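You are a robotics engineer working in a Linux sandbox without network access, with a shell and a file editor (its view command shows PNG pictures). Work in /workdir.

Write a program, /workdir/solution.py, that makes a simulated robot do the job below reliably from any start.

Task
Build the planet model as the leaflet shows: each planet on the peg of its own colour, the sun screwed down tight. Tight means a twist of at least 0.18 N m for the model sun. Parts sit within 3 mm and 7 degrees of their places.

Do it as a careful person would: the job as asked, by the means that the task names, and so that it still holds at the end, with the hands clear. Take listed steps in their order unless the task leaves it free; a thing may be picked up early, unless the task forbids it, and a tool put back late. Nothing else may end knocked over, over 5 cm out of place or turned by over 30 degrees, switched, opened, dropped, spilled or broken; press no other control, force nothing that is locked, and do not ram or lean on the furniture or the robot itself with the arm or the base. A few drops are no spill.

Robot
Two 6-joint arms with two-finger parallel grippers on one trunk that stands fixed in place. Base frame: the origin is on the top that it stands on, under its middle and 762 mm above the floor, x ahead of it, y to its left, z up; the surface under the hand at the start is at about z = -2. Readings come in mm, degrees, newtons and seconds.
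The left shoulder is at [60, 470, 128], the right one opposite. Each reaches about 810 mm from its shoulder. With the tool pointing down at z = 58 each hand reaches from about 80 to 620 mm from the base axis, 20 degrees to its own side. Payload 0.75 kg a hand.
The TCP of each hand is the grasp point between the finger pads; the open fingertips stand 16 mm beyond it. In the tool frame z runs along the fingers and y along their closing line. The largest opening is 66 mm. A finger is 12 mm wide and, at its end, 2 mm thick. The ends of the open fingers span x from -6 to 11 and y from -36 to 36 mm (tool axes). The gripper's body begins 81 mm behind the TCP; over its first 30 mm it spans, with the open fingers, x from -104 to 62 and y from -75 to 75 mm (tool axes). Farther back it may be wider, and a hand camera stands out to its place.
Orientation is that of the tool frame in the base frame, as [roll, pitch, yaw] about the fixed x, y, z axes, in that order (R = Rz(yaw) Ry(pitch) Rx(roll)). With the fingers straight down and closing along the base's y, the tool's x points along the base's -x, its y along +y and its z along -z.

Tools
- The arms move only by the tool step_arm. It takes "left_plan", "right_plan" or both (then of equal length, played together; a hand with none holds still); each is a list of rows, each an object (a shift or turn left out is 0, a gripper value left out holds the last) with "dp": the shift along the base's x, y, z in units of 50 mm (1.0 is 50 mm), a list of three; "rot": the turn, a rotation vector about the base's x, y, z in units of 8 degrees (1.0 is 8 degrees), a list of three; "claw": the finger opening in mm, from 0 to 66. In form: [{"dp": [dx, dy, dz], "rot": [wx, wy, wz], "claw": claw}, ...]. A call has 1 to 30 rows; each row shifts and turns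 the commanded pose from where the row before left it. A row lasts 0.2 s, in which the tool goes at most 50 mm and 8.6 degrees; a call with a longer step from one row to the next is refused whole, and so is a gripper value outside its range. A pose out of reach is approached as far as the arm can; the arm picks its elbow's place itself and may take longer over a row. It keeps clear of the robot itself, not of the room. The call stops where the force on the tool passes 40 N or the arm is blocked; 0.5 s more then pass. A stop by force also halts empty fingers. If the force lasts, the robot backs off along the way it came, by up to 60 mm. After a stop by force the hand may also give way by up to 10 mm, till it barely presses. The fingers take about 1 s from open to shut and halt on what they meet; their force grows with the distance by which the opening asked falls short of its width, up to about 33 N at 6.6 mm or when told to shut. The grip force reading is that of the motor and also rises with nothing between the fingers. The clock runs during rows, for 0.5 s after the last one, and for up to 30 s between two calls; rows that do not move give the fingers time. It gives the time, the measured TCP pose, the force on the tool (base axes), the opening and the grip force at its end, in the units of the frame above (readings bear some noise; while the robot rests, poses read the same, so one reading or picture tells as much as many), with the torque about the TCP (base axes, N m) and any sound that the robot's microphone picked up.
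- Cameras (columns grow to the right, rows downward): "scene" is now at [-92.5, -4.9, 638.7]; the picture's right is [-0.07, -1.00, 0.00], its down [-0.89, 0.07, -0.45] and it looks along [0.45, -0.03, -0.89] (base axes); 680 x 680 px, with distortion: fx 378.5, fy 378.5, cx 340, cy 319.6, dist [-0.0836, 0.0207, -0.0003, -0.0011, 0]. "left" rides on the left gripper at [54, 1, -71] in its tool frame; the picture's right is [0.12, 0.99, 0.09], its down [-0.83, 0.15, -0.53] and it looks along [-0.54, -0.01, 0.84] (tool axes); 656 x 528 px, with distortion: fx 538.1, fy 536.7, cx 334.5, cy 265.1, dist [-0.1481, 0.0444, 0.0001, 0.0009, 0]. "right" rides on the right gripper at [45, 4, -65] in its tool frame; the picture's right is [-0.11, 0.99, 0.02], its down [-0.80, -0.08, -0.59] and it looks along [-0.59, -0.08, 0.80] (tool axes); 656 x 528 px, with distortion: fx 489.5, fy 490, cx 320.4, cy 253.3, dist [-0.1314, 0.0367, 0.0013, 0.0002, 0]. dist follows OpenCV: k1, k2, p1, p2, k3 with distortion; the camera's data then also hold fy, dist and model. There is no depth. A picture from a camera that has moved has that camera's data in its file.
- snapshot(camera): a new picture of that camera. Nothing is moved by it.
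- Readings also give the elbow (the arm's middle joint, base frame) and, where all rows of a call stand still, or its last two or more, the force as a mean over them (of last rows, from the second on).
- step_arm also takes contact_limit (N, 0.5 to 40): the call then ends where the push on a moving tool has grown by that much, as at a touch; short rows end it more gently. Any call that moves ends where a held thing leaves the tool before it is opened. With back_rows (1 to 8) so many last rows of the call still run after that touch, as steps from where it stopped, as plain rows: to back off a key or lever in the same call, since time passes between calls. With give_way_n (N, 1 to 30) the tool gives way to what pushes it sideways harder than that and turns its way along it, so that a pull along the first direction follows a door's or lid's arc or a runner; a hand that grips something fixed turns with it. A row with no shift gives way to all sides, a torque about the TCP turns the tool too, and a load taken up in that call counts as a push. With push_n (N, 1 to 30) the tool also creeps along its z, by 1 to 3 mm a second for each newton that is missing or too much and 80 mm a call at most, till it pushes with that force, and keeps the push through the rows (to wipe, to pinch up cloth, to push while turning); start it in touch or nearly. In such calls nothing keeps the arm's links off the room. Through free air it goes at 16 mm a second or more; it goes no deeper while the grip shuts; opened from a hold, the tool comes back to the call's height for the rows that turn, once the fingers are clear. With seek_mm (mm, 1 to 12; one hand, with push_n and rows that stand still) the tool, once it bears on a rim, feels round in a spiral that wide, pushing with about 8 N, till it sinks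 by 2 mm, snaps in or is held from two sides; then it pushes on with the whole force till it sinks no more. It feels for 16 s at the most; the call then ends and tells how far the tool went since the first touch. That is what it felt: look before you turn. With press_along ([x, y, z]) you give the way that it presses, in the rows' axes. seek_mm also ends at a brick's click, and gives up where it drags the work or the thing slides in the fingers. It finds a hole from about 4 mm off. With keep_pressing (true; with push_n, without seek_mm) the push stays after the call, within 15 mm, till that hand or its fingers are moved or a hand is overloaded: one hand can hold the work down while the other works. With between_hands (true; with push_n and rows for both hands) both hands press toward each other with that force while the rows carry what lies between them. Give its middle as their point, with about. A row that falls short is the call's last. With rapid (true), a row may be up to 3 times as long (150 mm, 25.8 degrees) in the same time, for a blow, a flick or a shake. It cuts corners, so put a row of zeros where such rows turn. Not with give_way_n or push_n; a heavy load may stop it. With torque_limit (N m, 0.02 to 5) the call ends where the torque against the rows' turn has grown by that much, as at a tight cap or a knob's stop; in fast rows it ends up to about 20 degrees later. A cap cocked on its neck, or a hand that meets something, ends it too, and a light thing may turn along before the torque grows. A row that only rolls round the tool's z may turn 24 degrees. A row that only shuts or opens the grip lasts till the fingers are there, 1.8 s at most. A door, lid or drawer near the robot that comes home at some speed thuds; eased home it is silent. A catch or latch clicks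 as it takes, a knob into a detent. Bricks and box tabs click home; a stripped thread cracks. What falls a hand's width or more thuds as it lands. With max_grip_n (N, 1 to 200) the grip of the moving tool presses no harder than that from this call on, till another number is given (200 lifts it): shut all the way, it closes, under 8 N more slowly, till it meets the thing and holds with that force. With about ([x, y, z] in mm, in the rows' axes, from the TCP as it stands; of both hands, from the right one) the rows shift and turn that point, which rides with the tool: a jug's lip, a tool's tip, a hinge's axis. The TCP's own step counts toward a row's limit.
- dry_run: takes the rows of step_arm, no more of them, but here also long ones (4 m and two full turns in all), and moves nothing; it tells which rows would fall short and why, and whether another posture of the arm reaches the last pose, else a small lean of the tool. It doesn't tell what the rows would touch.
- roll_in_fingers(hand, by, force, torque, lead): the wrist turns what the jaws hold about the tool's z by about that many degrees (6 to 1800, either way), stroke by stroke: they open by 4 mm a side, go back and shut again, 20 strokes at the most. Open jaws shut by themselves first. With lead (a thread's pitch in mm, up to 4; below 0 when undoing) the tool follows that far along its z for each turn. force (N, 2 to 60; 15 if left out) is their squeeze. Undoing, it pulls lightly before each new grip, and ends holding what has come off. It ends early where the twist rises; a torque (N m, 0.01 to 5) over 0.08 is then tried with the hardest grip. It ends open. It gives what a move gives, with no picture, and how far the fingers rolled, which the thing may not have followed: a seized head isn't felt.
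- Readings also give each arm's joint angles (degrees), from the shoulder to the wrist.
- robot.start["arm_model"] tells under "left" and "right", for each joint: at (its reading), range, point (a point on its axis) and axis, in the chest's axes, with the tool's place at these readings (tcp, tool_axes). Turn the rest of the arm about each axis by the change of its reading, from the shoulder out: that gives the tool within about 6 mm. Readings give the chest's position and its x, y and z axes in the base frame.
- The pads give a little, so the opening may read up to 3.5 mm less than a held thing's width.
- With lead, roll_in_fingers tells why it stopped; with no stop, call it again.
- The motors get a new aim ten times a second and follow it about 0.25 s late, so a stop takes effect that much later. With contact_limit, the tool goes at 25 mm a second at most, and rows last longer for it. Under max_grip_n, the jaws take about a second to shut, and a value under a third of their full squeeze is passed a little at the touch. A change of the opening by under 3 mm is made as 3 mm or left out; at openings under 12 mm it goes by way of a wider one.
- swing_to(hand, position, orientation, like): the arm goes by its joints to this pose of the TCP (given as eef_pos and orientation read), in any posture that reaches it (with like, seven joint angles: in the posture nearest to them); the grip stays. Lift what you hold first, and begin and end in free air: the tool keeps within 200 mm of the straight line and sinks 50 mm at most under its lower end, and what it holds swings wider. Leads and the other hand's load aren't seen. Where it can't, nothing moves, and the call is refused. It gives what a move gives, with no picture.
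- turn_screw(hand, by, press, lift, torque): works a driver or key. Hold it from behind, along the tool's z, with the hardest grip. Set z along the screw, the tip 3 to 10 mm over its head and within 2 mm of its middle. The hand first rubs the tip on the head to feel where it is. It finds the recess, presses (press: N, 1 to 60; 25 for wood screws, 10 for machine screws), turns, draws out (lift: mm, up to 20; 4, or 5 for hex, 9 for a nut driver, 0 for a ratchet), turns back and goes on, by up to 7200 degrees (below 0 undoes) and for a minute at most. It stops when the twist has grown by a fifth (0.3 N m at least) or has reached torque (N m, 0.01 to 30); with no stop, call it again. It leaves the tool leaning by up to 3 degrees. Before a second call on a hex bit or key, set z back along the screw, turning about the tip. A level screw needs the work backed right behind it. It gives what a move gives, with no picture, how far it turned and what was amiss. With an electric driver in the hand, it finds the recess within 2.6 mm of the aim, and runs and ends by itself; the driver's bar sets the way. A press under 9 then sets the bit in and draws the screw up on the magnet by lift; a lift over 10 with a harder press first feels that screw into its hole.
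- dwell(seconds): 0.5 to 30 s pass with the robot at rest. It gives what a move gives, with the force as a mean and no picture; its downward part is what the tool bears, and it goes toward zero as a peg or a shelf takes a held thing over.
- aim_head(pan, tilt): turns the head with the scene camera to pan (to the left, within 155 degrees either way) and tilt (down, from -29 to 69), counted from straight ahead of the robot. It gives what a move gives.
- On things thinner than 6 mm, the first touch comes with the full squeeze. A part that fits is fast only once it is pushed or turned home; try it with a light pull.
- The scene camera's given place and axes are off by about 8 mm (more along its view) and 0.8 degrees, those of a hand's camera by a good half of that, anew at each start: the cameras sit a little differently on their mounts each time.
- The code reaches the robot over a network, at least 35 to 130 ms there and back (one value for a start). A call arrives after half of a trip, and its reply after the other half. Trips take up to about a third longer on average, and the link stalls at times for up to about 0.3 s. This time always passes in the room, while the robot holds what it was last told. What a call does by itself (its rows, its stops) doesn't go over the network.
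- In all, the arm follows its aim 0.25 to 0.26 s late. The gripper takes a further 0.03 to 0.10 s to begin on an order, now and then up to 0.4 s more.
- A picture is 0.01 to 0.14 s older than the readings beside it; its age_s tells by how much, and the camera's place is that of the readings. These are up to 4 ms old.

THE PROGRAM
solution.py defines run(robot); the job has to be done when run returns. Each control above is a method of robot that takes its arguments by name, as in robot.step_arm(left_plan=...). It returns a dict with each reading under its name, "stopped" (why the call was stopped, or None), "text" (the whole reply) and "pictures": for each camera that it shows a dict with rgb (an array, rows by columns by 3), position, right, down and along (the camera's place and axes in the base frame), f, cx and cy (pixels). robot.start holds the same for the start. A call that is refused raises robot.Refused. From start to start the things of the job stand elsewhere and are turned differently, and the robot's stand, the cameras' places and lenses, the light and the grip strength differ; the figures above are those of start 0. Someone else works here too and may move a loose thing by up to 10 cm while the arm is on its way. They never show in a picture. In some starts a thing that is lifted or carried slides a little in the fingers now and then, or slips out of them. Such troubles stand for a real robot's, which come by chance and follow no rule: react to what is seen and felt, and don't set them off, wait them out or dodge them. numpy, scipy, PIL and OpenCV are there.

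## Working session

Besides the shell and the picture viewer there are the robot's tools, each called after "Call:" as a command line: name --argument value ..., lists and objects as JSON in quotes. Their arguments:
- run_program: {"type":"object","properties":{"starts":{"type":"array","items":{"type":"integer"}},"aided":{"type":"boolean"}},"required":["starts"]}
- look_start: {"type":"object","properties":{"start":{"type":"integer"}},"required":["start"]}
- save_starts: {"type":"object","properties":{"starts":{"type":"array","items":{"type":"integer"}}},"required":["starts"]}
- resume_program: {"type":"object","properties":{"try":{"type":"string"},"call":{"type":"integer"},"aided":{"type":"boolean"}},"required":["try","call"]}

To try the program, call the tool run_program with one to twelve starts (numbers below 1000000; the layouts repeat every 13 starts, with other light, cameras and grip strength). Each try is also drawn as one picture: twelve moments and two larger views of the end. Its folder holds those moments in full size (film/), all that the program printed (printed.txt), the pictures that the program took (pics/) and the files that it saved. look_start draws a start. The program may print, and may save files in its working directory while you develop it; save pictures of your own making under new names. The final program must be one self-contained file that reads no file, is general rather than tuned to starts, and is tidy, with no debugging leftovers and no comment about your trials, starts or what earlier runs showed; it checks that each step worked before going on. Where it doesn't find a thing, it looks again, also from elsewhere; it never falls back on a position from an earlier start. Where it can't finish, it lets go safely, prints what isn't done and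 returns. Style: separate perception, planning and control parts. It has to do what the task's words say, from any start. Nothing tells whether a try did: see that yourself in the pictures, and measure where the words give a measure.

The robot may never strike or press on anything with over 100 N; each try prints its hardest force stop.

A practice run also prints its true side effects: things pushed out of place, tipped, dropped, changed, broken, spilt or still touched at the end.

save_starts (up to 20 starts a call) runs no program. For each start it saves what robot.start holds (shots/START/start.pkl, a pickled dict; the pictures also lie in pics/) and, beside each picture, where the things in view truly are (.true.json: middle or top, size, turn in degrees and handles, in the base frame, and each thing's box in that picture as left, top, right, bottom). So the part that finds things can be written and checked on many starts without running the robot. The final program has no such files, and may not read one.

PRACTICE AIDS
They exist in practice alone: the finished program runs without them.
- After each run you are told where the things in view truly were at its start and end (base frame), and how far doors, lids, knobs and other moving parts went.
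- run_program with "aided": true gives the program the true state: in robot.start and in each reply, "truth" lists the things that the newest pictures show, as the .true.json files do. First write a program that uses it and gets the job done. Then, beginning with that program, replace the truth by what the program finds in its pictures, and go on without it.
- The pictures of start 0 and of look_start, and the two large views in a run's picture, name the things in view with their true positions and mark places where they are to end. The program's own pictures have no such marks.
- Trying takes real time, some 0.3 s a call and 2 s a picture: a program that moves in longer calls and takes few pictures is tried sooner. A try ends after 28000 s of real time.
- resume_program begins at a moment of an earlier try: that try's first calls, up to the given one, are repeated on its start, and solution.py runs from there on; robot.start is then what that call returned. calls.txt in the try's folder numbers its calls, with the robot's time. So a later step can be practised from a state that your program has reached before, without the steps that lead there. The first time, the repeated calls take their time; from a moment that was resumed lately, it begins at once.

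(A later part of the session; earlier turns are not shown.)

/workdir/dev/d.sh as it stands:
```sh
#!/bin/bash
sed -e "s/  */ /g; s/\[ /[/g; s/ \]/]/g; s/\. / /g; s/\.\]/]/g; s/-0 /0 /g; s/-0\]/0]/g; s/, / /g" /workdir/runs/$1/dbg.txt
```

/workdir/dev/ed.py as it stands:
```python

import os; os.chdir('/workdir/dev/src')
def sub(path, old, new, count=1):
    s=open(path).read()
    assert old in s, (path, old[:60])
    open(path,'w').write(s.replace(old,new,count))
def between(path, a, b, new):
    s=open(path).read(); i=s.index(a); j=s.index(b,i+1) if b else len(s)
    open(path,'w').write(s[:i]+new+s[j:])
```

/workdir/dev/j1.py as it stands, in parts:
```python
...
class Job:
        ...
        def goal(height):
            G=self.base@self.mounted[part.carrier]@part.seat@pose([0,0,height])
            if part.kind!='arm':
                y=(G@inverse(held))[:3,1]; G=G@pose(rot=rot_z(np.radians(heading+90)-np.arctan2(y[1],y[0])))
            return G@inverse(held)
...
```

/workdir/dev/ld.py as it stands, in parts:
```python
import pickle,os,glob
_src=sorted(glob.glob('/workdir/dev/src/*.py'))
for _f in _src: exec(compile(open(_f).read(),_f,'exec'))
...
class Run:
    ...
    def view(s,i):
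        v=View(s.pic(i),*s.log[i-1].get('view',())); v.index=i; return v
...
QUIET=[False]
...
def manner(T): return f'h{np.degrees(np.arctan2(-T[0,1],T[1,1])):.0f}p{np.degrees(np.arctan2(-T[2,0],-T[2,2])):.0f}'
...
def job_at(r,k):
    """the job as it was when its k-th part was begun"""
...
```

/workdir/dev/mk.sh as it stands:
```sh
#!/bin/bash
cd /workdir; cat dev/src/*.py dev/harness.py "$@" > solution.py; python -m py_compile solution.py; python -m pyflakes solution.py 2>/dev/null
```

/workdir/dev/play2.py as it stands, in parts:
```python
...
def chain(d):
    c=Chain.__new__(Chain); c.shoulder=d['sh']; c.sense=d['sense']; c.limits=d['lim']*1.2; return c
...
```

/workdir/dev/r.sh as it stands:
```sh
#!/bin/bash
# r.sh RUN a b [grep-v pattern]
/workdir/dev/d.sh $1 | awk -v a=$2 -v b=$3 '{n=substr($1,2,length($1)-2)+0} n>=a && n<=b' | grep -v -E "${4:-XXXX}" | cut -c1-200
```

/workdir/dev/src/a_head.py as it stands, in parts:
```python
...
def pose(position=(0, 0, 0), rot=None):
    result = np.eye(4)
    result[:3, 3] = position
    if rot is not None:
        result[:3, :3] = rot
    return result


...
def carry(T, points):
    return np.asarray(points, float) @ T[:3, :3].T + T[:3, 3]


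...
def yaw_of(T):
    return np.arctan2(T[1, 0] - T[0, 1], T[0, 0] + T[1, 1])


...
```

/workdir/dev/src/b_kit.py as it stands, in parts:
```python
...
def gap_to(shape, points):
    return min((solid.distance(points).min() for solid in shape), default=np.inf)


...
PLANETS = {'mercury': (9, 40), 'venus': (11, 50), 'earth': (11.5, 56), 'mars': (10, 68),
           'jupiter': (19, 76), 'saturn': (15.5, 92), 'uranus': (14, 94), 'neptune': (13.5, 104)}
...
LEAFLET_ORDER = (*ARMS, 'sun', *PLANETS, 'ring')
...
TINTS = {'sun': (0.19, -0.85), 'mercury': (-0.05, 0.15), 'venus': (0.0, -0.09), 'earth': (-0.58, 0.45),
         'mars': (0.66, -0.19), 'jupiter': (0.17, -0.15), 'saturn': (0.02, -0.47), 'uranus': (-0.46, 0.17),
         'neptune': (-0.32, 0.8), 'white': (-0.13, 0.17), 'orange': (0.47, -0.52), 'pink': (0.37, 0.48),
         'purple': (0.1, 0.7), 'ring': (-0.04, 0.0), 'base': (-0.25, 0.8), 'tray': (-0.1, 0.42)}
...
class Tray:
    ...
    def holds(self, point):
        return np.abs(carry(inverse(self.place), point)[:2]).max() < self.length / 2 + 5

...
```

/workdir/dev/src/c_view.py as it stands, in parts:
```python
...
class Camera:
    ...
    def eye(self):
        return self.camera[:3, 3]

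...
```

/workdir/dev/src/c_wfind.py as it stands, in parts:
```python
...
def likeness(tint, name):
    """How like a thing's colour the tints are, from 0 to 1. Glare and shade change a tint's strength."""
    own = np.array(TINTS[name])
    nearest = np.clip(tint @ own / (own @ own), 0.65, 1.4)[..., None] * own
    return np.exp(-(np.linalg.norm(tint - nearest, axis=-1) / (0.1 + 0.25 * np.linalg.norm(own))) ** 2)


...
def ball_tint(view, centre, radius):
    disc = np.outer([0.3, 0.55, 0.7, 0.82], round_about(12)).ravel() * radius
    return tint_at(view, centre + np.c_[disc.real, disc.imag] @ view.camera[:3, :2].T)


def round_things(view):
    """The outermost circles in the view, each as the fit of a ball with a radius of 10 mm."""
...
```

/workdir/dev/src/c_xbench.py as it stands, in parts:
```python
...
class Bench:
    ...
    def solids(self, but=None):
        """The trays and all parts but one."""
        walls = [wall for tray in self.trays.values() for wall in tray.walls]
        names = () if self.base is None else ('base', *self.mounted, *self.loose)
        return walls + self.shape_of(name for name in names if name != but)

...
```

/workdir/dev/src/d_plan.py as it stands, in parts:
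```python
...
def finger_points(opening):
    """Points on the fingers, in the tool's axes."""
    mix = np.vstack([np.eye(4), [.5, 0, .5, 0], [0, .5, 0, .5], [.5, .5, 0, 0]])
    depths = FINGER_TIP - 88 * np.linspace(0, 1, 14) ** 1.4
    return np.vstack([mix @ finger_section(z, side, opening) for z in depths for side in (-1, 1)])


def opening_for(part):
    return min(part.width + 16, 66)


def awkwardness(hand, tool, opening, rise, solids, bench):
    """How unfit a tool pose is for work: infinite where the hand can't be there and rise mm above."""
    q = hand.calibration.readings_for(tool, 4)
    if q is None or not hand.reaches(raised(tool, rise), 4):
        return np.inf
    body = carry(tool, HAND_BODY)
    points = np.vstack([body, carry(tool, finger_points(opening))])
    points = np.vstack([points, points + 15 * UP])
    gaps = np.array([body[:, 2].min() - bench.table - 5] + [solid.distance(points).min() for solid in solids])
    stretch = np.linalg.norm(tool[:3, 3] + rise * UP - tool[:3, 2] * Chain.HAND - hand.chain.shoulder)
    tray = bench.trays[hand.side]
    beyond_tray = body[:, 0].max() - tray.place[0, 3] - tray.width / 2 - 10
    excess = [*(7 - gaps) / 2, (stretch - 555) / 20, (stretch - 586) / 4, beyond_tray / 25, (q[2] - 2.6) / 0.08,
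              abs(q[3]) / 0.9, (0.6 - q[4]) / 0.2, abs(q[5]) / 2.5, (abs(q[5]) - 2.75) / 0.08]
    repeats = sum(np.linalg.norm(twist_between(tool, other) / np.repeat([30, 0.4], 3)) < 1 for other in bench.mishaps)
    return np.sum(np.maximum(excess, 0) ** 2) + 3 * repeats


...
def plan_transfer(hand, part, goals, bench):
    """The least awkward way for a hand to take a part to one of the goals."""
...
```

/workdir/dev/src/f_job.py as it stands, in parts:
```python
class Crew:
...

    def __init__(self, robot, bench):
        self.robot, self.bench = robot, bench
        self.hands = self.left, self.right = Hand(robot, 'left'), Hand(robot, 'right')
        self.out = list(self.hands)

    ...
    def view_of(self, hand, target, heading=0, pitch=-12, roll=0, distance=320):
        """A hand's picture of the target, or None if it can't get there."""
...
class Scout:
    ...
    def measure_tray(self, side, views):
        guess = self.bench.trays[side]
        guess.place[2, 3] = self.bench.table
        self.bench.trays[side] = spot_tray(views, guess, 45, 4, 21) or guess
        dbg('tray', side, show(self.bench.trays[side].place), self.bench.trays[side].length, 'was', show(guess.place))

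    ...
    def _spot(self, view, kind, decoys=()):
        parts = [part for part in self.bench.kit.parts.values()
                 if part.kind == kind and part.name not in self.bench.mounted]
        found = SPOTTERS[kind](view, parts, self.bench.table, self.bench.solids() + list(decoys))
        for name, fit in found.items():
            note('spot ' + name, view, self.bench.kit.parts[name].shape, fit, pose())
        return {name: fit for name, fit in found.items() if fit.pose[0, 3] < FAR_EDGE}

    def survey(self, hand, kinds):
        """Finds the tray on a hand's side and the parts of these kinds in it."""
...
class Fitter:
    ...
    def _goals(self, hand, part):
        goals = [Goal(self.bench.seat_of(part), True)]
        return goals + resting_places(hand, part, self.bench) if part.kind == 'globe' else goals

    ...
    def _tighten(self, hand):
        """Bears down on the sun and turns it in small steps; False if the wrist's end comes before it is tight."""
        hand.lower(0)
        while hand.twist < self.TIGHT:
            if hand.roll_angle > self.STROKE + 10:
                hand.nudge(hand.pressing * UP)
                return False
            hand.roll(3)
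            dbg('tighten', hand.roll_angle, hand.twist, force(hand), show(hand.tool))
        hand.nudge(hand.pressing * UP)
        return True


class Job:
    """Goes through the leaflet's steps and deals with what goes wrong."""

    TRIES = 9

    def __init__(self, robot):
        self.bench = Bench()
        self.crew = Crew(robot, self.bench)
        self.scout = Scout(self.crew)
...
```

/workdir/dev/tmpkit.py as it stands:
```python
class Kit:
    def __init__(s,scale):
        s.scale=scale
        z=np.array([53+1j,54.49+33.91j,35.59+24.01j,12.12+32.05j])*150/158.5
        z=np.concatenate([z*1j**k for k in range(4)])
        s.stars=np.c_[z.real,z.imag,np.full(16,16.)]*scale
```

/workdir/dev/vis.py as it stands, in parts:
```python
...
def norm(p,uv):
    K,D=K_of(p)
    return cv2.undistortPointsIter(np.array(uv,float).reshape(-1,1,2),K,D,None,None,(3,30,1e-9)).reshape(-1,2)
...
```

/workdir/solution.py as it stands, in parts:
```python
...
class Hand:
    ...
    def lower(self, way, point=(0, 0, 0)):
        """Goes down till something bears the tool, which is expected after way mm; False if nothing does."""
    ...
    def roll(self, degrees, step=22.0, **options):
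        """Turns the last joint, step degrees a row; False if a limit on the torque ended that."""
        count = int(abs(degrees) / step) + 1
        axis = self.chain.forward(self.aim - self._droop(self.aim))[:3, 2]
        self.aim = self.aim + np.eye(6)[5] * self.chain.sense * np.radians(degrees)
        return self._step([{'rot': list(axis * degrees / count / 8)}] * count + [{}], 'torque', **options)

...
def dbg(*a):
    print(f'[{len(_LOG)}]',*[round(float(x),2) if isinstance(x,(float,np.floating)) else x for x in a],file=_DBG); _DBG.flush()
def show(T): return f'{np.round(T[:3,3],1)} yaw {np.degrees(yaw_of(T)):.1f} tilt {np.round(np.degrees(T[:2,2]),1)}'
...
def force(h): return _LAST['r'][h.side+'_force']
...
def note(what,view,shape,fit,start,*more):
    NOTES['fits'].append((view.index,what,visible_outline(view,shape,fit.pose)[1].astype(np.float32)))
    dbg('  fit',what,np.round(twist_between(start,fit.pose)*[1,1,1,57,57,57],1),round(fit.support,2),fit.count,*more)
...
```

```bash
cd /workdir; cat > /tmp/g.py <<'EOF'
exec(open('/workdir/dev/ld.py').read())
QUIET[0]=True
import re
res={}
for run,idx in [('014_start0',(39,41)),('014_start5',(37,39)),('014_start7',(37,39)),('014_start11',(37,39))]+[('019_start%d'%i,(35,37)) for i in (1,2,3,4)]:
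    r=Run(run)
    T={t['name'].split()[-1]:np.array(t['centre']) for t in r.start['truth'] if t['name'].split()[-1] in (*PLANETS,'sun')}
    for i in idx:
        v=r.view(i)
        for fit in round_things(v):
            s=fit.pose[:3,3]-v.eye; c=v.eye+s*(28-v.eye[2])/s[2]
            n=min(T,key=lambda n:np.linalg.norm((T[n]-c)[:2]))
            if np.linalg.norm((T[n]-c)[:2])<28:
                z=(PLANETS[n][0]+11 if n!='sun' else 46)+4.5
                t=ball_tint(v,fit.pose[:3,3],10); res.setdefault(n,[]).append((run[-2:],*t,likeness(t,n),fit.support,10*(z-v.eye[2])/s[2]))
for n,L in res.items():
    print(n,TINTS[n],'mean',np.mean([l[1:] for l in L],axis=0))
    print('   ',' | '.join('%s %.2f %.2f L%.2f s%.2f r%.1f'%l for l in sorted(L,key=lambda l:l[3]*l[4])[:5]))
EOF
python /tmp/g.py
```

```text
jupiter (0.17, -0.15) mean [ 0.15 -0.2   0.8   0.87 17.48]
    t1 0.15 -0.27 L0.63 s0.79 r16.6 | t4 0.16 -0.29 L0.61 s0.83 r18.3 | t4 0.14 -0.28 L0.56 s0.90 r18.4 | t2 0.13 -0.25 L0.65 s0.91 r17.3 | t2 0.10 -0.23 L0.65 s0.94 r17.6
saturn (0.02, -0.47) mean [ 0.   -0.52  0.98  0.96 17.44]
    t4 0.01 -0.58 L1.00 s0.84 r18.0 | t4 0.02 -0.58 L1.00 s0.86 r18.0 | t2 -0.04 -0.57 L0.91 s1.00 r17.1 | t1 -0.02 -0.64 L0.96 s0.96 r17.6 | 11 0.01 -0.51 L1.00 s0.94 r17.1
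uranus (-0.46, 0.17) mean [-0.48  0.2   0.97  0.95 13.29]
    t5 -0.52 0.25 L0.93 s0.92 r12.4 | 11 -0.43 0.20 L0.97 s0.90 r13.1 | t2 -0.48 0.19 L1.00 s0.88 r13.0 | t5 -0.52 0.25 L0.94 s0.95 r12.6 | t4 -0.50 0.23 L0.97 s0.93 r13.9
earth (-0.58, 0.45) mean [-0.62  0.44  0.87  0.77 10.67]
    t2 -0.66 0.23 L0.53 s0.95 r10.5 | t4 -0.58 0.60 L0.83 s0.61 r10.9 | t7 -0.58 0.25 L0.74 s0.82 r11.3 | 11 -0.58 0.34 L0.91 s0.68 r10.5 | t7 -0.55 0.42 L1.00 s0.64 r11.2
neptune (-0.32, 0.8) mean [-0.38  0.85  0.96  0.91 12.32]
    11 -0.44 0.81 L0.89 s0.56 r9.2 | t0 -0.42 0.86 L0.95 s0.88 r12.8 | t0 -0.40 0.86 L0.97 s0.89 r12.8 | t4 -0.33 0.92 L0.99 s0.88 r13.0 | t5 -0.46 0.96 L0.95 s0.92 r11.9
mars (0.66, -0.19) mean [ 0.58 -0.13  0.88  0.92  9.24]
    t4 0.56 -0.35 L0.63 s0.91 r9.5 | t4 0.53 -0.32 L0.71 s0.89 r9.6 | t0 0.60 -0.04 L0.79 s0.87 r9.4 | t0 0.60 -0.05 L0.82 s0.93 r9.4 | t3 0.58 -0.10 L0.95 s0.83 r9.2
venus (0.0, -0.09) mean [-0.04 -0.06  0.85  0.77 10.04]
    11 -0.08 0.02 L0.42 s0.72 r9.6 | 11 -0.02 -0.03 L0.92 s0.45 r8.9 | t1 -0.09 -0.05 L0.55 s0.86 r9.5 | t1 0.01 -0.07 L1.00 s0.52 r9.0 | 11 0.00 -0.05 L0.99 s0.54 r9.1
mercury (-0.05, 0.15) mean [-0.06  0.13  0.9   0.65  8.92]
    t0 -0.01 -0.01 L0.53 s0.47 r7.8 | t3 -0.01 -0.00 L0.59 s0.55 r8.3 | t7 -0.00 0.02 L0.72 s0.46 r8.1 | t7 -0.01 0.02 L0.72 s0.49 r8.2 | t2 -0.02 -0.01 L0.56 s0.64 r7.8
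sun (0.19, -0.85) mean [ 0.15 -0.93  0.9   0.84 18.55]
    t7 0.09 -0.93 L0.88 s0.47 r19.9 | t3 0.19 -0.48 L0.91 s0.54 r7.2 | t3 0.20 -0.46 L0.87 s0.57 r7.2 | t4 0.16 -0.78 L1.00 s0.57 r7.2 | t4 0.16 -0.78 L1.00 s0.57 r7.0
```

```bash
cd /workdir; cat > /tmp/e.py <<'EOF'
exec(open('/workdir/dev/ed.py').read())
between('b_kit.py','TINTS = ','@dataclass','''TINTS = {'sun': (0.16, -0.9), 'mercury': (-0.06, 0.15), 'venus': (-0.03, -0.07), 'earth': (-0.6, 0.44),
         'mars': (0.6, -0.17), 'jupiter': (0.15, -0.19), 'saturn': (0.01, -0.5), 'uranus': (-0.47, 0.19),
         'neptune': (-0.36, 0.83), 'white': (-0.13, 0.17), 'orange': (0.47, -0.52), 'pink': (0.37, 0.48),
         'purple': (0.1, 0.7), 'ring': (-0.04, 0.0), 'base': (-0.25, 0.8), 'tray': (-0.1, 0.42)}


''')
between('f_job.py','    def survey','    def search','''    def survey(self, hand, kinds):
        """Finds the tray on a hand's side and the parts of these kinds in it."""
        bench, views, seen = self.bench, [], []
        place = bench.trays[hand.side].place
        away = place[:3, 3] - hand.chain.shoulder
        heading = np.degrees(yaw_of(place) - np.arctan2(away[1], away[0]))
        wanted = {part.name for part in bench.kit.parts.values() if part.kind in kinds}
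        for offset in ((20, 30, 15), (20, -30, 15), (-40, 0, 15), (70, 0, 15)):
            view = self.crew.view_of(hand, carry(place, offset), heading)
            if view is None:
                continue
            views.append(view)
            for kind in {bench.kit.parts[name].kind for name in wanted}:
                seen += self._spot(view, kind).items()
            wanted -= {name for name, fit in seen if fit.support > 0.5}
            if len(views) > 1 and not wanted:
                break
        self.measure_tray(hand.side, views)
        for name, fit in sorted(seen, key=lambda item: -item[1].support):
            if bench.trays[hand.side].holds(fit.pose[:3, 3]):
                bench.loose.setdefault(name, fit.pose)

''')
EOF
python /tmp/e.py; dev/mk.sh; cat > /tmp/g.py <<'EOF'
exec(open('/workdir/dev/ld.py').read())
QUIET[0]=True
for run in ['019_start%d'%i for i in (1,2,3,4)]:
    r=Run(run); out=[]
    for k,name in enumerate(LEAFLET_ORDER):
        j=job_at(r,k); b=j.bench; part=b.kit.parts[name]
        if name not in b.loose: continue
        t=time.time()
        tr=min((plan_transfer(h,part,j.fitter._goals(h,part),b) for h in j.crew.hands),key=lambda t:t.cost)
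        g=gap_to(b.solids(name),carry(tr.release,finger_points(part.width+8)))
        g0=gap_to(b.solids(name),carry(tr.grip,finger_points(opening_for(part))))
        out.append(f'{name} {tr.hand.side[0]} {tr.cost:.1f} {manner(tr.grip)}({g0:.0f})>{manner(tr.release)}({g:.0f}){"" if tr.goal.final else "*"}')
    print(run,' | '.join(out))
EOF
python /tmp/g.py
```

```text
019_start1 white l 4.0 h180p9(29)>h-46p10(7) | pink l 3.9 h43p9(22)>h-136p10(8) | purple l 5.3 h-162p-2(19)>h-46p-0(8) | sun r 1.0 h-0p17(19)>h74p17(25) | mercury r 17.6 h-30p44(20)>h19p44(10) | venus r 0.7 h-0p6(13)>h4p6(7) | earth r 2.6 h-90p6(22)>h-70p6(9) | mars r 2.3 h150p12(6)>h82p12(9) | jupiter r 1.1 h60p17(7)>h65p17(11) | saturn r 2.6 h120p22(10)>h65p22(12) | uranus r 0.9 h90p6(10)>h80p6(15) | neptune r 0.1 h30p6(31)>h79p6(14) | ring l 4.6 h-30p31(4)>h-71p30(12)
019_start2 white l 4.1 h174p10(24)>h-47p10(7) | orange l 3.3 h11p3(25)>h42p0(8) | pink l 4.1 h-119p-3(27)>h42p-0(8) | purple l 8.2 h-11p32(6)>h-138p30(9) | sun r 1.5 h60p12(19)>h73p12(24) | mercury r 0.7 h-0p6(23)>h-1p6(7) | venus r 0.9 h-60p6(17)>h-2p6(7) | earth r 1.9 h-45p6(8)>h-76p6(9) | mars r 0.1 h15p6(17)>h74p6(9) | jupiter r 0.5 h30p12(29)>h58p12(10) | saturn r 1.8 h-30p17(9)>h73p17(13) | uranus r 7.4 h-60p28(4)>h131p28(12) | neptune r 0.3 h-0p6(7)>h71p6(14) | ring l 15.6 h-90p0(-1)>h-77p-0(12)
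019_start3 white l 3.5 h179p-0(27)>h-47p0(7) | orange l 3.1 h13p2(34)>h-138p-0(8) | pink l 3.6 h57p1(32)>h-138p-0(8) | purple l 18.1 h-141p-13(1)>h-48p-12(8) | sun r 3.9 h-0p28(23)>h72p28(26) | mercury r 0.7 h-0p6(16)>h-1p6(7) | venus r 0.6 h-0p6(7)>h-1p6(7) | earth r 3.8 h-30p6(13)>h-76p6(9) | mars r 1.7 h90p6(14)>h62p6(8) | jupiter r 0.3 h30p12(11)>h63p12(10) | saturn r 0.2 h30p12(23)>h78p12(15) | uranus r 2.0 h60p6(10)>h80p6(15) | neptune r 0.1 h45p6(19)>h81p6(14) | ring l 4.3 h-30p21(5)>h-72p20(12)
019_start4 white l 4.0 h-176p10(25)>h-46p10(7) | orange l 3.3 h95p10(14)>h-47p10(5) | pink l 4.9 h54p12(20)>h-137p10(8) | purple l 5.9 h-15p21(13)>h-137p20(8) | sun r 2.6 h-0p22(21)>h73p22(26) | mercury r 0.7 h-0p6(22)>h3p6(7) | venus r 2.0 h90p6(14)>h168p6(7) | earth r 1.8 h-45p6(23)>h-72p6(9) | mars r 0.1 h15p6(25)>h78p6(10) | jupiter r 0.6 h15p17(20)>h62p17(11) | saturn r 1.9 h45p17(33)>h77p17(14) | uranus r 2.2 h60p6(10)>h78p6(15) | neptune r 0.2 h45p6(7)>h77p6(15) | ring l 9.7 h-90p0(2)>h-73p-0(12)
```

```bash
cd /workdir; cat > /tmp/e.py <<'EOF'
exec(open('/workdir/dev/ed.py').read())
sub('d_plan.py','''    points = np.vstack([body, carry(tool, finger_points(opening))])
''','''    points = np.vstack([body, carry(tool, finger_points(opening)), carry(tool, finger_points(opening - 9))])
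''')
EOF
python /tmp/e.py; dev/mk.sh; dev/r.sh 019_start2 222 290 " lower | model |bring|opened" | cut -c1-150; for s in 1 3 4; do echo; dev/d.sh 019_start$s | grep -E "after|tighten|ROBOT" | cut -c1-130; done
```

```text
[224] fit on seat sun [0 0 6.4 -0.6 0.2 0] 0.97 115
[224] RESULT sun [-0.1 0 6.4] yaw 0.0 tilt [-0.6 -0.3] <sun [220 -42 100] y101 t0> <base [220 -42 33] y-136 t0>
[226] fit ball [0.4 0.9 -0.1 0 0 0] 0.95 100 [0.47 0.86 6.31] <sun [220 -42 100] y101 t0> <base [220 -42 33] y-136 t0>
[230] gripped 42.6 46.11
[230] before -160.07 -0.03 [-1.4 -5.0 2.6] [219.3 -41.2 110] yaw -83.3 tilt [-0.2 -0.8]
[231] after 159.51 0.03 [-1.6 -4.4 3.8] [221.6 -40.5 108.9] yaw -160.1 tilt [-0.3 -0.4]
[234] fit ball [2.4 0.4 -0.4 0 0 0] 0.99 100 [2.9 1.31 5.96] <sun [222 -42 99] y142 t0> <base [222 -42 33] y-134 t0>
[237] gripped 42.2 46.11
[237] before -159.78 -0.02 [-0.5 -3.8 1.5] [221.6 -41.2 108] yaw -66.7 tilt [-0.1 -0.4]
[238] after 159.61 0.03 [-2.2 -5.9 6.7] [222.1 -40.6 107.4] yaw -147.3 tilt [-0.1 -0.1]
[241] fit ball [0.3 0.4 -1 0 0 0] 0.99 100 [3.23 1.7 4.96] <sun [223 -41 98] y-177 t0> <base [223 -41 33] y-133 t0>
[244] gripped 42.0 46.11
[244] before -159.8 -0.05 [-1.7 -3.3 -0.6] [221.3 -41.5 106.6] yaw -91.0 tilt [-0.3 -0.7]
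[245] after 159.84 0.05 [-3.2 -7.7 7.6] [222.2 -41.9 105.5] yaw -96.4 tilt [0 -0.6]
[248] fit ball [0.4 -0.2 -0.8 0 0 0] 1.0 100 [3.6 1.54 4.14] <sun [223 -41 97] y-135 t0> <base [223 -41 33] y-133 t0>
[251] gripped 41.8 46.11
[251] before -160.0 -0.01 [-1.3 -3.8 0.0] [221.5 -41.3 105.4] yaw -108.8 tilt [-0.4 -0.7]
[252] after 159.51 0.04 [-1.0 -6.7 6.1] [224.3 -41 104.4] yaw -43.7 tilt [0.1 -0.3]
[255] fit ball [1.7 0.5 -0.8 0 0 0] 1.0 100 [5.29 2 3.3] <sun [225 -41 96] y-93 t0> <base [225 -41 33] y-132 t0>
[258] gripped 42.4 46.11
[258] before -160.48 -0.04 [-1.2 -3.6 0.6] [223 -41.9 106.1] yaw -128.9 tilt [-0.6 -0.8]
[259] after 159.51 0.04 [-2.0 -6.8 6.5] [224.8 -41.8 105.1] yaw -74.7 tilt [0.1 -0.4]
[262] fit ball [0.7 0.2 -0.8 0 0 0] 1.0 100 [6.01 2.19 2.46] <sun [225 -41 95] y-50 t0> <base [225 -41 33] y-131 t0>
[265] gripped 42.0 46.11
[265] before -160.17 0.0 [0.0 -5.1 0.2] [222.5 -42.5 104.1] yaw -122.3 tilt [-0.7 -1]
[266] after 159.8 0.02 [-1.3 -8.6 6.1] [225.8 -43.3 103] yaw -87.0 tilt [0 -0.8]
[269] fit ball [1.4 -0.1 -0.7 0 0 0] 0.99 100 [7.43 2.04 1.72] <sun [227 -41 95] y-9 t0> <base [227 -41 33] y-132 t0>
[272] gripped 42.7 46.11
[272] before -160.09 -0.08 [0.1 -4.7 4.1] [224.9 -42.1 105.4] yaw -140.5 tilt [-0.3 -0.3]
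[273] ROBOT step_arm ['stopped in row 28 (right hand): the torque grew by the amount asked; the commanded pose is now the measured one']
[273] after 134.41 -0.18 [-0.5 1.3 1.6] [226.6 -42.4 104.2] yaw -54.0 tilt [0.3 -0.4]
[276] tighten 135.55 0.13 [-1.6 -3.2 -0.2] [226.2 -42.5 104.2] yaw -56.6 tilt [0.3 -0.5]
[277] tighten 138.42 0.21 [-3.0 -4.8 0.0] [226.1 -42.5 104.2] yaw -50.7 tilt [0.3 -0.6]
[278] tighten 141.8 0.17 [-1.6 -4.2 -0.2] [225.2 -42.4 104.2] yaw -47.1 tilt [0.4 -0.6]
[279] tighten 144.14 0.22 [-2.2 -4.6 0.3] [225.1 -42.3 104.2] yaw -43.3 tilt [0.4 -0.6]
[280] tighten 147.33 0.23 [-1.6 -4.2 0.6] [224.8 -42.3 104.2] yaw -38.1 tilt [0.4 -0.6]
[281] tighten 149.7 0.3 [-1.3 -3.6 1.0] [223.9 -41.7 104.1] yaw -34.9 tilt [0.4 -0.6]
[284] fit ball [-2.2 -1.1 -0.8 0 0 0] 0.99 100 [5.19 0.99 0.94] <sun [225 -42 94] y45 t0> <base [225 -42 33] y-135 t0>
[287] ===== mercury t 506.9 real 760 cpu 50
[287] plan right 0.7 0.0 h-0p6 h-1p6
[289] fit loose mercury [0.9 0 -2 -0.2 0.1 0] 0.85 136
[289] stem 0.84 32 colour 1.0

[120] ROBOT step_arm ['stopped in row 5 (left hand): the held thing left the tool; the commanded pose is now the measured one']
[293] after 159.84 0.04 [-0.7 0.2 8.1] [221.9 -43.1 114.1] yaw -47.1 tilt [-0.1 0.3]
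[300] after 159.79 -0.01 [-1.3 -4.6 2.6] [225.3 -44.8 112.8] yaw -137.1 tilt [-0.2 -0.5]
[307] after 159.44 0.06 [-1.7 -3.9 10.2] [225.2 -46.5 110.8] yaw -99.2 tilt [0 -0.5]
[314] after 159.51 -0.02 [-0.3 -2.5 4.1] [225.9 -46.1 111.7] yaw -125.2 tilt [-0.2 -0.6]
[321] after 159.41 0.02 [-1.2 -3.0 2.3] [224.6 -46.8 109] yaw -164.3 tilt [-0.4 -0.6]
[328] after 159.93 0.06 [-1.6 -6.8 5.1] [222.6 -46.2 107.8] yaw -105.0 tilt [-0.1 -0.7]
[335] after 159.61 0.03 [-0.7 -3.9 8.4] [223 -45.5 107.2] yaw -107.7 tilt [-0.1 -0.5]
[342] ROBOT step_arm ['stopped in row 16 (right hand): the torque grew by the amount asked; the commanded pose is now the measured
[342] after -0.67 -0.19 [-1.0 -2.4 4.5] [223.1 -41.3 106.5] yaw 32.2 tilt [0.6 0.8]
[345] tighten -0.88 0.22 [-1.6 -3.2 0.0] [223.2 -41.2 106.5] yaw 30.4 tilt [0.6 0.8]
[346] tighten 2.13 0.23 [-0.9 -4.4 0.3] [223.4 -40.5 106.8] yaw 30.6 tilt [0.6 0.8]
[347] tighten 4.72 0.31 [-0.5 -3.1 -0.8] [223.5 -40.5 106.8] yaw 25.4 tilt [0.7 0.8]

[257] after 159.73 0.07 [-0.3 -3.0 5.9] [231.9 -13.3 112.6] yaw -58.6 tilt [0.1 -0.3]
[264] after 159.42 0.06 [-2.5 -7.9 7.9] [232.5 -16.2 109.4] yaw -116.5 tilt [-0.2 -0.7]
[271] after 159.54 0.01 [-0.5 -5.3 0.8] [232.5 -14.7 110.6] yaw -68.1 tilt [0.1 -0.4]
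[278] after 159.19 0.04 [-0.8 -3.2 4.8] [232.5 -14.5 110] yaw 173.6 tilt [-0.3 -0.3]
[285] after 159.51 -0.01 [-1.4 -6.8 4.6] [233.6 -14.9 107.7] yaw 1.2 tilt [0.2 -0.2]
[292] after 159.24 0.03 [-1.9 -5.3 4.1] [233.9 -14.8 108.8] yaw -172.6 tilt [0 -0.1]
[299] ROBOT step_arm ['stopped in row 29 (right hand): the torque grew by the amount asked; the commanded pose is now the measured
[299] after 152.14 -0.06 [0.2 0.5 -5.2] [232 -12.8 105.8] yaw 156.1 tilt [0.4 0.3]
[302] tighten 153.29 0.17 [-0.7 -4.5 -0.3] [232.7 -12 105.5] yaw 169.4 tilt [0.5 0.5]
[303] tighten 156.32 0.19 [-1.2 -3.8 0.2] [232.5 -11.9 105.4] yaw 155.8 tilt [0.6 0.4]
[304] tighten 158.83 0.25 [-0.7 -2.2 0.8] [232.4 -11.9 105.4] yaw 153.4 tilt [0.6 0.4]
[305] tighten 161.6 0.24 [-0.5 -2.6 0.3] [232.3 -11.7 105.4] yaw 158.1 tilt [0.6 0.4]
[306] tighten 164.69 0.27 [-0.8 -2.6 0.7] [231.9 -11.8 105.5] yaw 148.3 tilt [0.7 0.3]
[307] tighten 167.51 0.33 [-1.1 -1.8 0.2] [231.8 -11.7 105.5] yaw 147.1 tilt [0.7 0.3]

[290] after 159.92 0.03 [-0.1 -0.3 11.7] [214.4 -60.8 116.7] yaw -97.5 tilt [0 0.7]
[297] after 159.82 -0.02 [-1.5 -3.1 3.6] [217.5 -63.2 113.8] yaw -81.3 tilt [0.1 -0.6]
[304] after 159.74 -0.03 [-1.7 -5.3 3.9] [218.6 -64.5 113.8] yaw -77.0 tilt [0.1 -0.7]
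[311] after 159.73 0.01 [-1.9 -6.0 1.9] [217.1 -64.1 113] yaw -116.6 tilt [-0.2 -0.9]
[318] after 159.53 0.02 [-1.8 -5.6 4.2] [216.9 -63.4 112.5] yaw -77.2 tilt [0.1 -0.7]
[325] after 159.71 0.04 [-1.8 -3.7 4.8] [218.2 -63.2 111.5] yaw -164.3 tilt [-0.3 -0.4]
[332] ROBOT step_arm ['stopped in row 30 (right hand): the torque grew by the amount asked; the commanded pose is now the measured
[332] after 147.92 -0.08 [1.0 1.2 -0.8] [220.3 -63.6 109.3] yaw -24.1 tilt [0.1 -0.2]
[335] tighten 148.92 0.19 [-0.5 -1.2 -0.6] [220 -62.7 109.3] yaw 14.5 tilt [0.2 -0.1]
[336] tighten 151.0 0.3 [-0.2 -3.0 0.6] [219.8 -62 109.2] yaw 18.2 tilt [0.2 -0.1]
[337] tighten 154.72 0.3 [-0.9 -4.0 2.6] [217.9 -61.6 109.3] yaw -7.2 tilt [0.2 -0.2]
[338] tighten 157.01 0.37 [-0.2 -4.1 2.8] [217.6 -61.5 109.3] yaw -0.8 tilt [0.2 -0.2]
```

```bash
cd /workdir; cat > /tmp/g.py <<'EOF'
exec(open('/workdir/dev/ld.py').read())
for run,a,b in (('019_start2',273,284),('019_start4',332,341)):
  r=Run(run)
  for c in range(a,b):
    l=r.log[c-1]; p=l['reply']
    if l['call']!='step_arm': continue
    rows=l['args']['right_plan']
    print(c,'dp',sum(np.array(x.get('dp',[0,0,0.])) for x in rows)*50,'rot',sum(np.array(x.get('rot',[0,0,0.])) for x in rows)*8,p['right_eef_pos'],p['right_force'],p.get('right_mean force'),p['right_ft_torque'],p['right_joint angles'][-1],p['right_gripper_width'],p['right_finger_force'])
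print(r.log[333]['reply']['text'])
EOF
python /tmp/g.py
```

```text
273 dp [0. 0. 0.] rot [   2.6     2.15 -320.07] [228.1, -43.1, 103.6] [-0.5, 1.3, 1.6] None [0.13, -0.37, -0.17] 134.4 42.6 32.2
274 dp [ 0.39  1.02 -0.9 ] rot [0. 0. 0.] [228.1, -43.1, 103.6] [-0.8, -2.0, 0.1] [-1.04, -2.11, 0.42] [0.2, -0.35, -0.1] 134.0 42.6 32.3
275 dp [ 0.39  1.01 -0.87] rot [0. 0. 0.] [228.2, -43.1, 103.7] [-1.9, -3.9, -0.5] [-1.77, -3.69, 0.06] [0.2, -0.2, -0.01] 133.8 42.6 32.8
276 dp [0. 0. 0.] rot [ 0.04 -0.03 -3.  ] [227.7, -43.2, 103.6] [-1.6, -3.2, -0.2] None [0.12, 0.13, 0.13] 135.5 42.6 32.7
277 dp [0. 0. 0.] rot [ 0.04 -0.03 -3.  ] [227.6, -43.2, 103.6] [-3.0, -4.8, 0.0] None [-0.16, 0.37, 0.2] 138.4 42.6 32.9
278 dp [0. 0. 0.] rot [ 0.04 -0.03 -3.  ] [226.7, -43.1, 103.6] [-1.6, -4.2, -0.2] None [-0.05, 0.27, 0.17] 141.8 42.6 32.1
279 dp [0. 0. 0.] rot [ 0.04 -0.03 -3.  ] [226.6, -43.0, 103.6] [-2.2, -4.6, 0.3] None [-0.09, 0.2, 0.22] 144.1 42.6 32.4
280 dp [0. 0. 0.] rot [ 0.04 -0.03 -3.  ] [226.3, -43.0, 103.6] [-1.6, -4.2, 0.6] None [-0.01, 0.36, 0.22] 147.3 42.6 32.7
281 dp [0. 0. 0.] rot [ 0.04 -0.03 -3.  ] [225.4, -42.4, 103.5] [-1.3, -3.6, 1.0] None [-0.04, 0.2, 0.3] 149.7 42.6 32.4
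282 dp [0.28 0.72 8.29] rot [0. 0. 0.] [226.4, -43.5, 104.5] [-1.3, -2.6, -8.2] [-1.43, -3.59, -7.81] [0.07, -0.01, 0.02] 151.4 42.6 32.7
283 dp [0. 0. 0.] rot [0. 0. 0.] [226.2, -43.7, 104.3] [0.4, -0.2, 0.5] [0.07, -0.47, -1.04] [0.03, -0.02, 0.01] 151.4 65.6 0.0
332 dp [0. 0. 0.] rot [  13.26  -18.82 -316.89] [229.5, -75.9, 106.8] [1.0, 1.2, -0.8] None [-0.03, -0.05, -0.08] 147.9 43.0 29.9
333 dp [ 0.43  1.1  -0.92] rot [0. 0. 0.] [229.6, -75.9, 106.7] [-1.7, -3.3, 0.9] [-0.4, -3.09, -0.07] [0.13, -0.18, -0.02] 147.7 43.0 30.6
334 dp [ 0.44  1.13 -0.83] rot [0. 0. 0.] [229.6, -76.0, 106.7] [-2.8, -5.8, 0.5] [-1.93, -5.13, 0.07] [0.14, -0.19, -0.07] 147.7 43.0 30.4
335 dp [0. 0. 0.] rot [ 0.15 -0.2  -2.99] [229.2, -74.9, 106.7] [-0.5, -1.2, -0.6] None [-0.03, -0.11, 0.2] 148.9 43.0 30.5
336 dp [0. 0. 0.] rot [ 0.15 -0.2  -2.99] [229.0, -74.3, 106.7] [-0.2, -3.0, 0.6] None [0.12, -0.35, 0.33] 151.0 43.0 30.8
337 dp [0. 0. 0.] rot [ 0.15 -0.2  -2.99] [227.2, -73.8, 106.8] [-0.9, -4.0, 2.6] None [0.07, 0.14, 0.29] 154.7 43.0 30.3
338 dp [0. 0. 0.] rot [ 0.15 -0.2  -2.99] [226.9, -73.7, 106.8] [-0.2, -4.1, 2.8] None [0.06, 0.24, 0.36] 157.0 43.0 30.0
339 dp [0.78 1.82 8.76] rot [0. 0. 0.] [225.5, -75.8, 108.0] [-1.2, -4.3, -9.5] [-1.35, -3.73, -9.79] [0.05, 0.0, 0.03] 159.2 43.0 30.5
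340 dp [0. 0. 0.] rot [0. 0. 0.] [226.9, -73.3, 111.8] [-0.6, -1.6, -0.6] [-1.1, -2.26, -2.34] [0.07, -0.06, 0.04] 159.2 66.0 0.0
t: 642.0
left_eef_pos: [292.3, 443.4, 228.9]
left_orientation: [179.3, -0.6, -179.3]
left_force: [-0.2, -0.4, 0.5]
left_mean force: [-0.24, -0.05, -0.07]
left_ft_torque: [0.02, -0.06, -0.02]
left_gripper_width: 66.0
left_finger_force: 0.1
left_joint angles: [7.1, -23.2, 0.0, 112.9, -0.6, 91.1, 7.8]
left_elbow: [-3.1, 478.1, 427.0]
right_eef_pos: [229.6, -76.0, 106.7]
right_orientation: [178.1, 4.4, 101.9]
right_force: [-2.8, -5.8, 0.5]
right_mean force: [-1.93, -5.13, 0.07]
right_ft_torque: [0.14, -0.19, -0.07]
right_gripper_width: 43.0
right_finger_force: 30.4
right_joint angles: [68.6, 18.4, 0.0, 88.7, -4.2, 75.6, 147.7]
right_elbow: [115.0, -329.1, 394.1]
right joints allow a turn about the tool's z of: [20.0, -320.0]
chest position: [0.0, 0.1, 128.1]
chest axes: [[1.0, 0.0, 0.0], [0.0, 1.0, 0.0], [0.0, 0.0, 1.0]]
head pan, tilt: [-14.7, 48.3]
```

```bash
cd /workdir; cat > /tmp/e.py <<'EOF'
exec(open('/workdir/dev/ed.py').read())
between('f_job.py','''        hand.lower(0)
''','class Job','''        twists = [0.0, 0.0]
        while hand.roll_angle < self.STROKE + 10:
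            hand.roll(3, push_n=8)
            twists.append(hand.twist)
            dbg('tighten', hand.roll_angle, hand.twist, force(hand), show(hand.tool))
            if np.mean(twists[-3:]) > self.TIGHT:
                print(f'The sun is tight at {hand.twist:.2f} N m.')
                return True
        return False


''')
sub('f_job.py','''        for name, fit in found.items():
            note('spot ' + name, view, self.bench.kit.parts[name].shape, fit, pose())
''','''        dbg(*[note('spot ' + n, view, self.bench.kit.parts[n].shape, f, pose()) or '' for n, f in found.items()])
''')
EOF
python /tmp/e.py
cat > dev/release.py <<'EOF'
import ast,glob,re,subprocess,sys
src=''.join(open(f).read() for f in sorted(glob.glob('/workdir/dev/src/*.py')))
lines=src.split('\n'); drop=set()
for n in ast.walk(ast.parse(src)):
    if isinstance(n,ast.Expr) and isinstance(n.value,ast.Call) and getattr(n.value.func,'id','') in ('dbg','note'):
        drop|=set(range(n.lineno-1,n.end_lineno))
out='\n'.join(l for i,l in enumerate(lines) if i not in drop)
out=re.sub(r'\n{4,}','\n\n\n',out)
out=re.sub(r'([^\n=])\n{1,2}(# (?:====.*\n# [A-Z]|----))',r'\1\n\n\n\2',out)
open(sys.argv[1] if len(sys.argv)>1 else '/workdir/solution.py','w').write(out)
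tree=ast.parse(out)
import builtins
bound={n.id for n in ast.walk(tree) if isinstance(n,ast.Name) and not isinstance(n.ctx,ast.Load)}|{n.name for n in ast.walk(tree) if isinstance(n,(ast.FunctionDef,ast.ClassDef,ast.ExceptHandler))}|{n.arg for n in ast.walk(tree) if isinstance(n,ast.arg)}|{(a.asname or a.name) for n in ast.walk(tree) if isinstance(n,(ast.Import,ast.ImportFrom)) for a in n.names}
used={n.id for n in ast.walk(tree) if isinstance(n,ast.Name) and isinstance(n.ctx,ast.Load)}
attrs={n.attr for n in ast.walk(tree) if isinstance(n,ast.Attribute) and isinstance(n.ctx,ast.Load)}
print('undefined',used-bound-set(dir(builtins))); print('unused',bound-used-attrs-{'_',None,'__init__','run'})
print('unused attrs',{n.attr for n in ast.walk(tree) if isinstance(n,ast.Attribute)}-attrs)
for f in ast.walk(tree):
    if isinstance(f,ast.FunctionDef):
        u={n.id for n in ast.walk(f) if isinstance(n,ast.Name) and isinstance(n.ctx,ast.Load)}
        b={n.id for n in ast.walk(f) if isinstance(n,ast.Name) and isinstance(n.ctx,ast.Store)}|{a.arg for a in f.args.args}
        if b-u-{'_'}: print('in',f.name,b-u-{'_'})
for i,l in enumerate(out.split('\n')):
    if len(l)>120: print('long',i+1,l)
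print(out.count('\n'),'lines')
EOF
python dev/release.py /tmp/rel.py; dev/mk.sh
```

```text
undefined set()
unused {'turn_onto'}
unused attrs set()
in sample {'self'}
2280 lines
```

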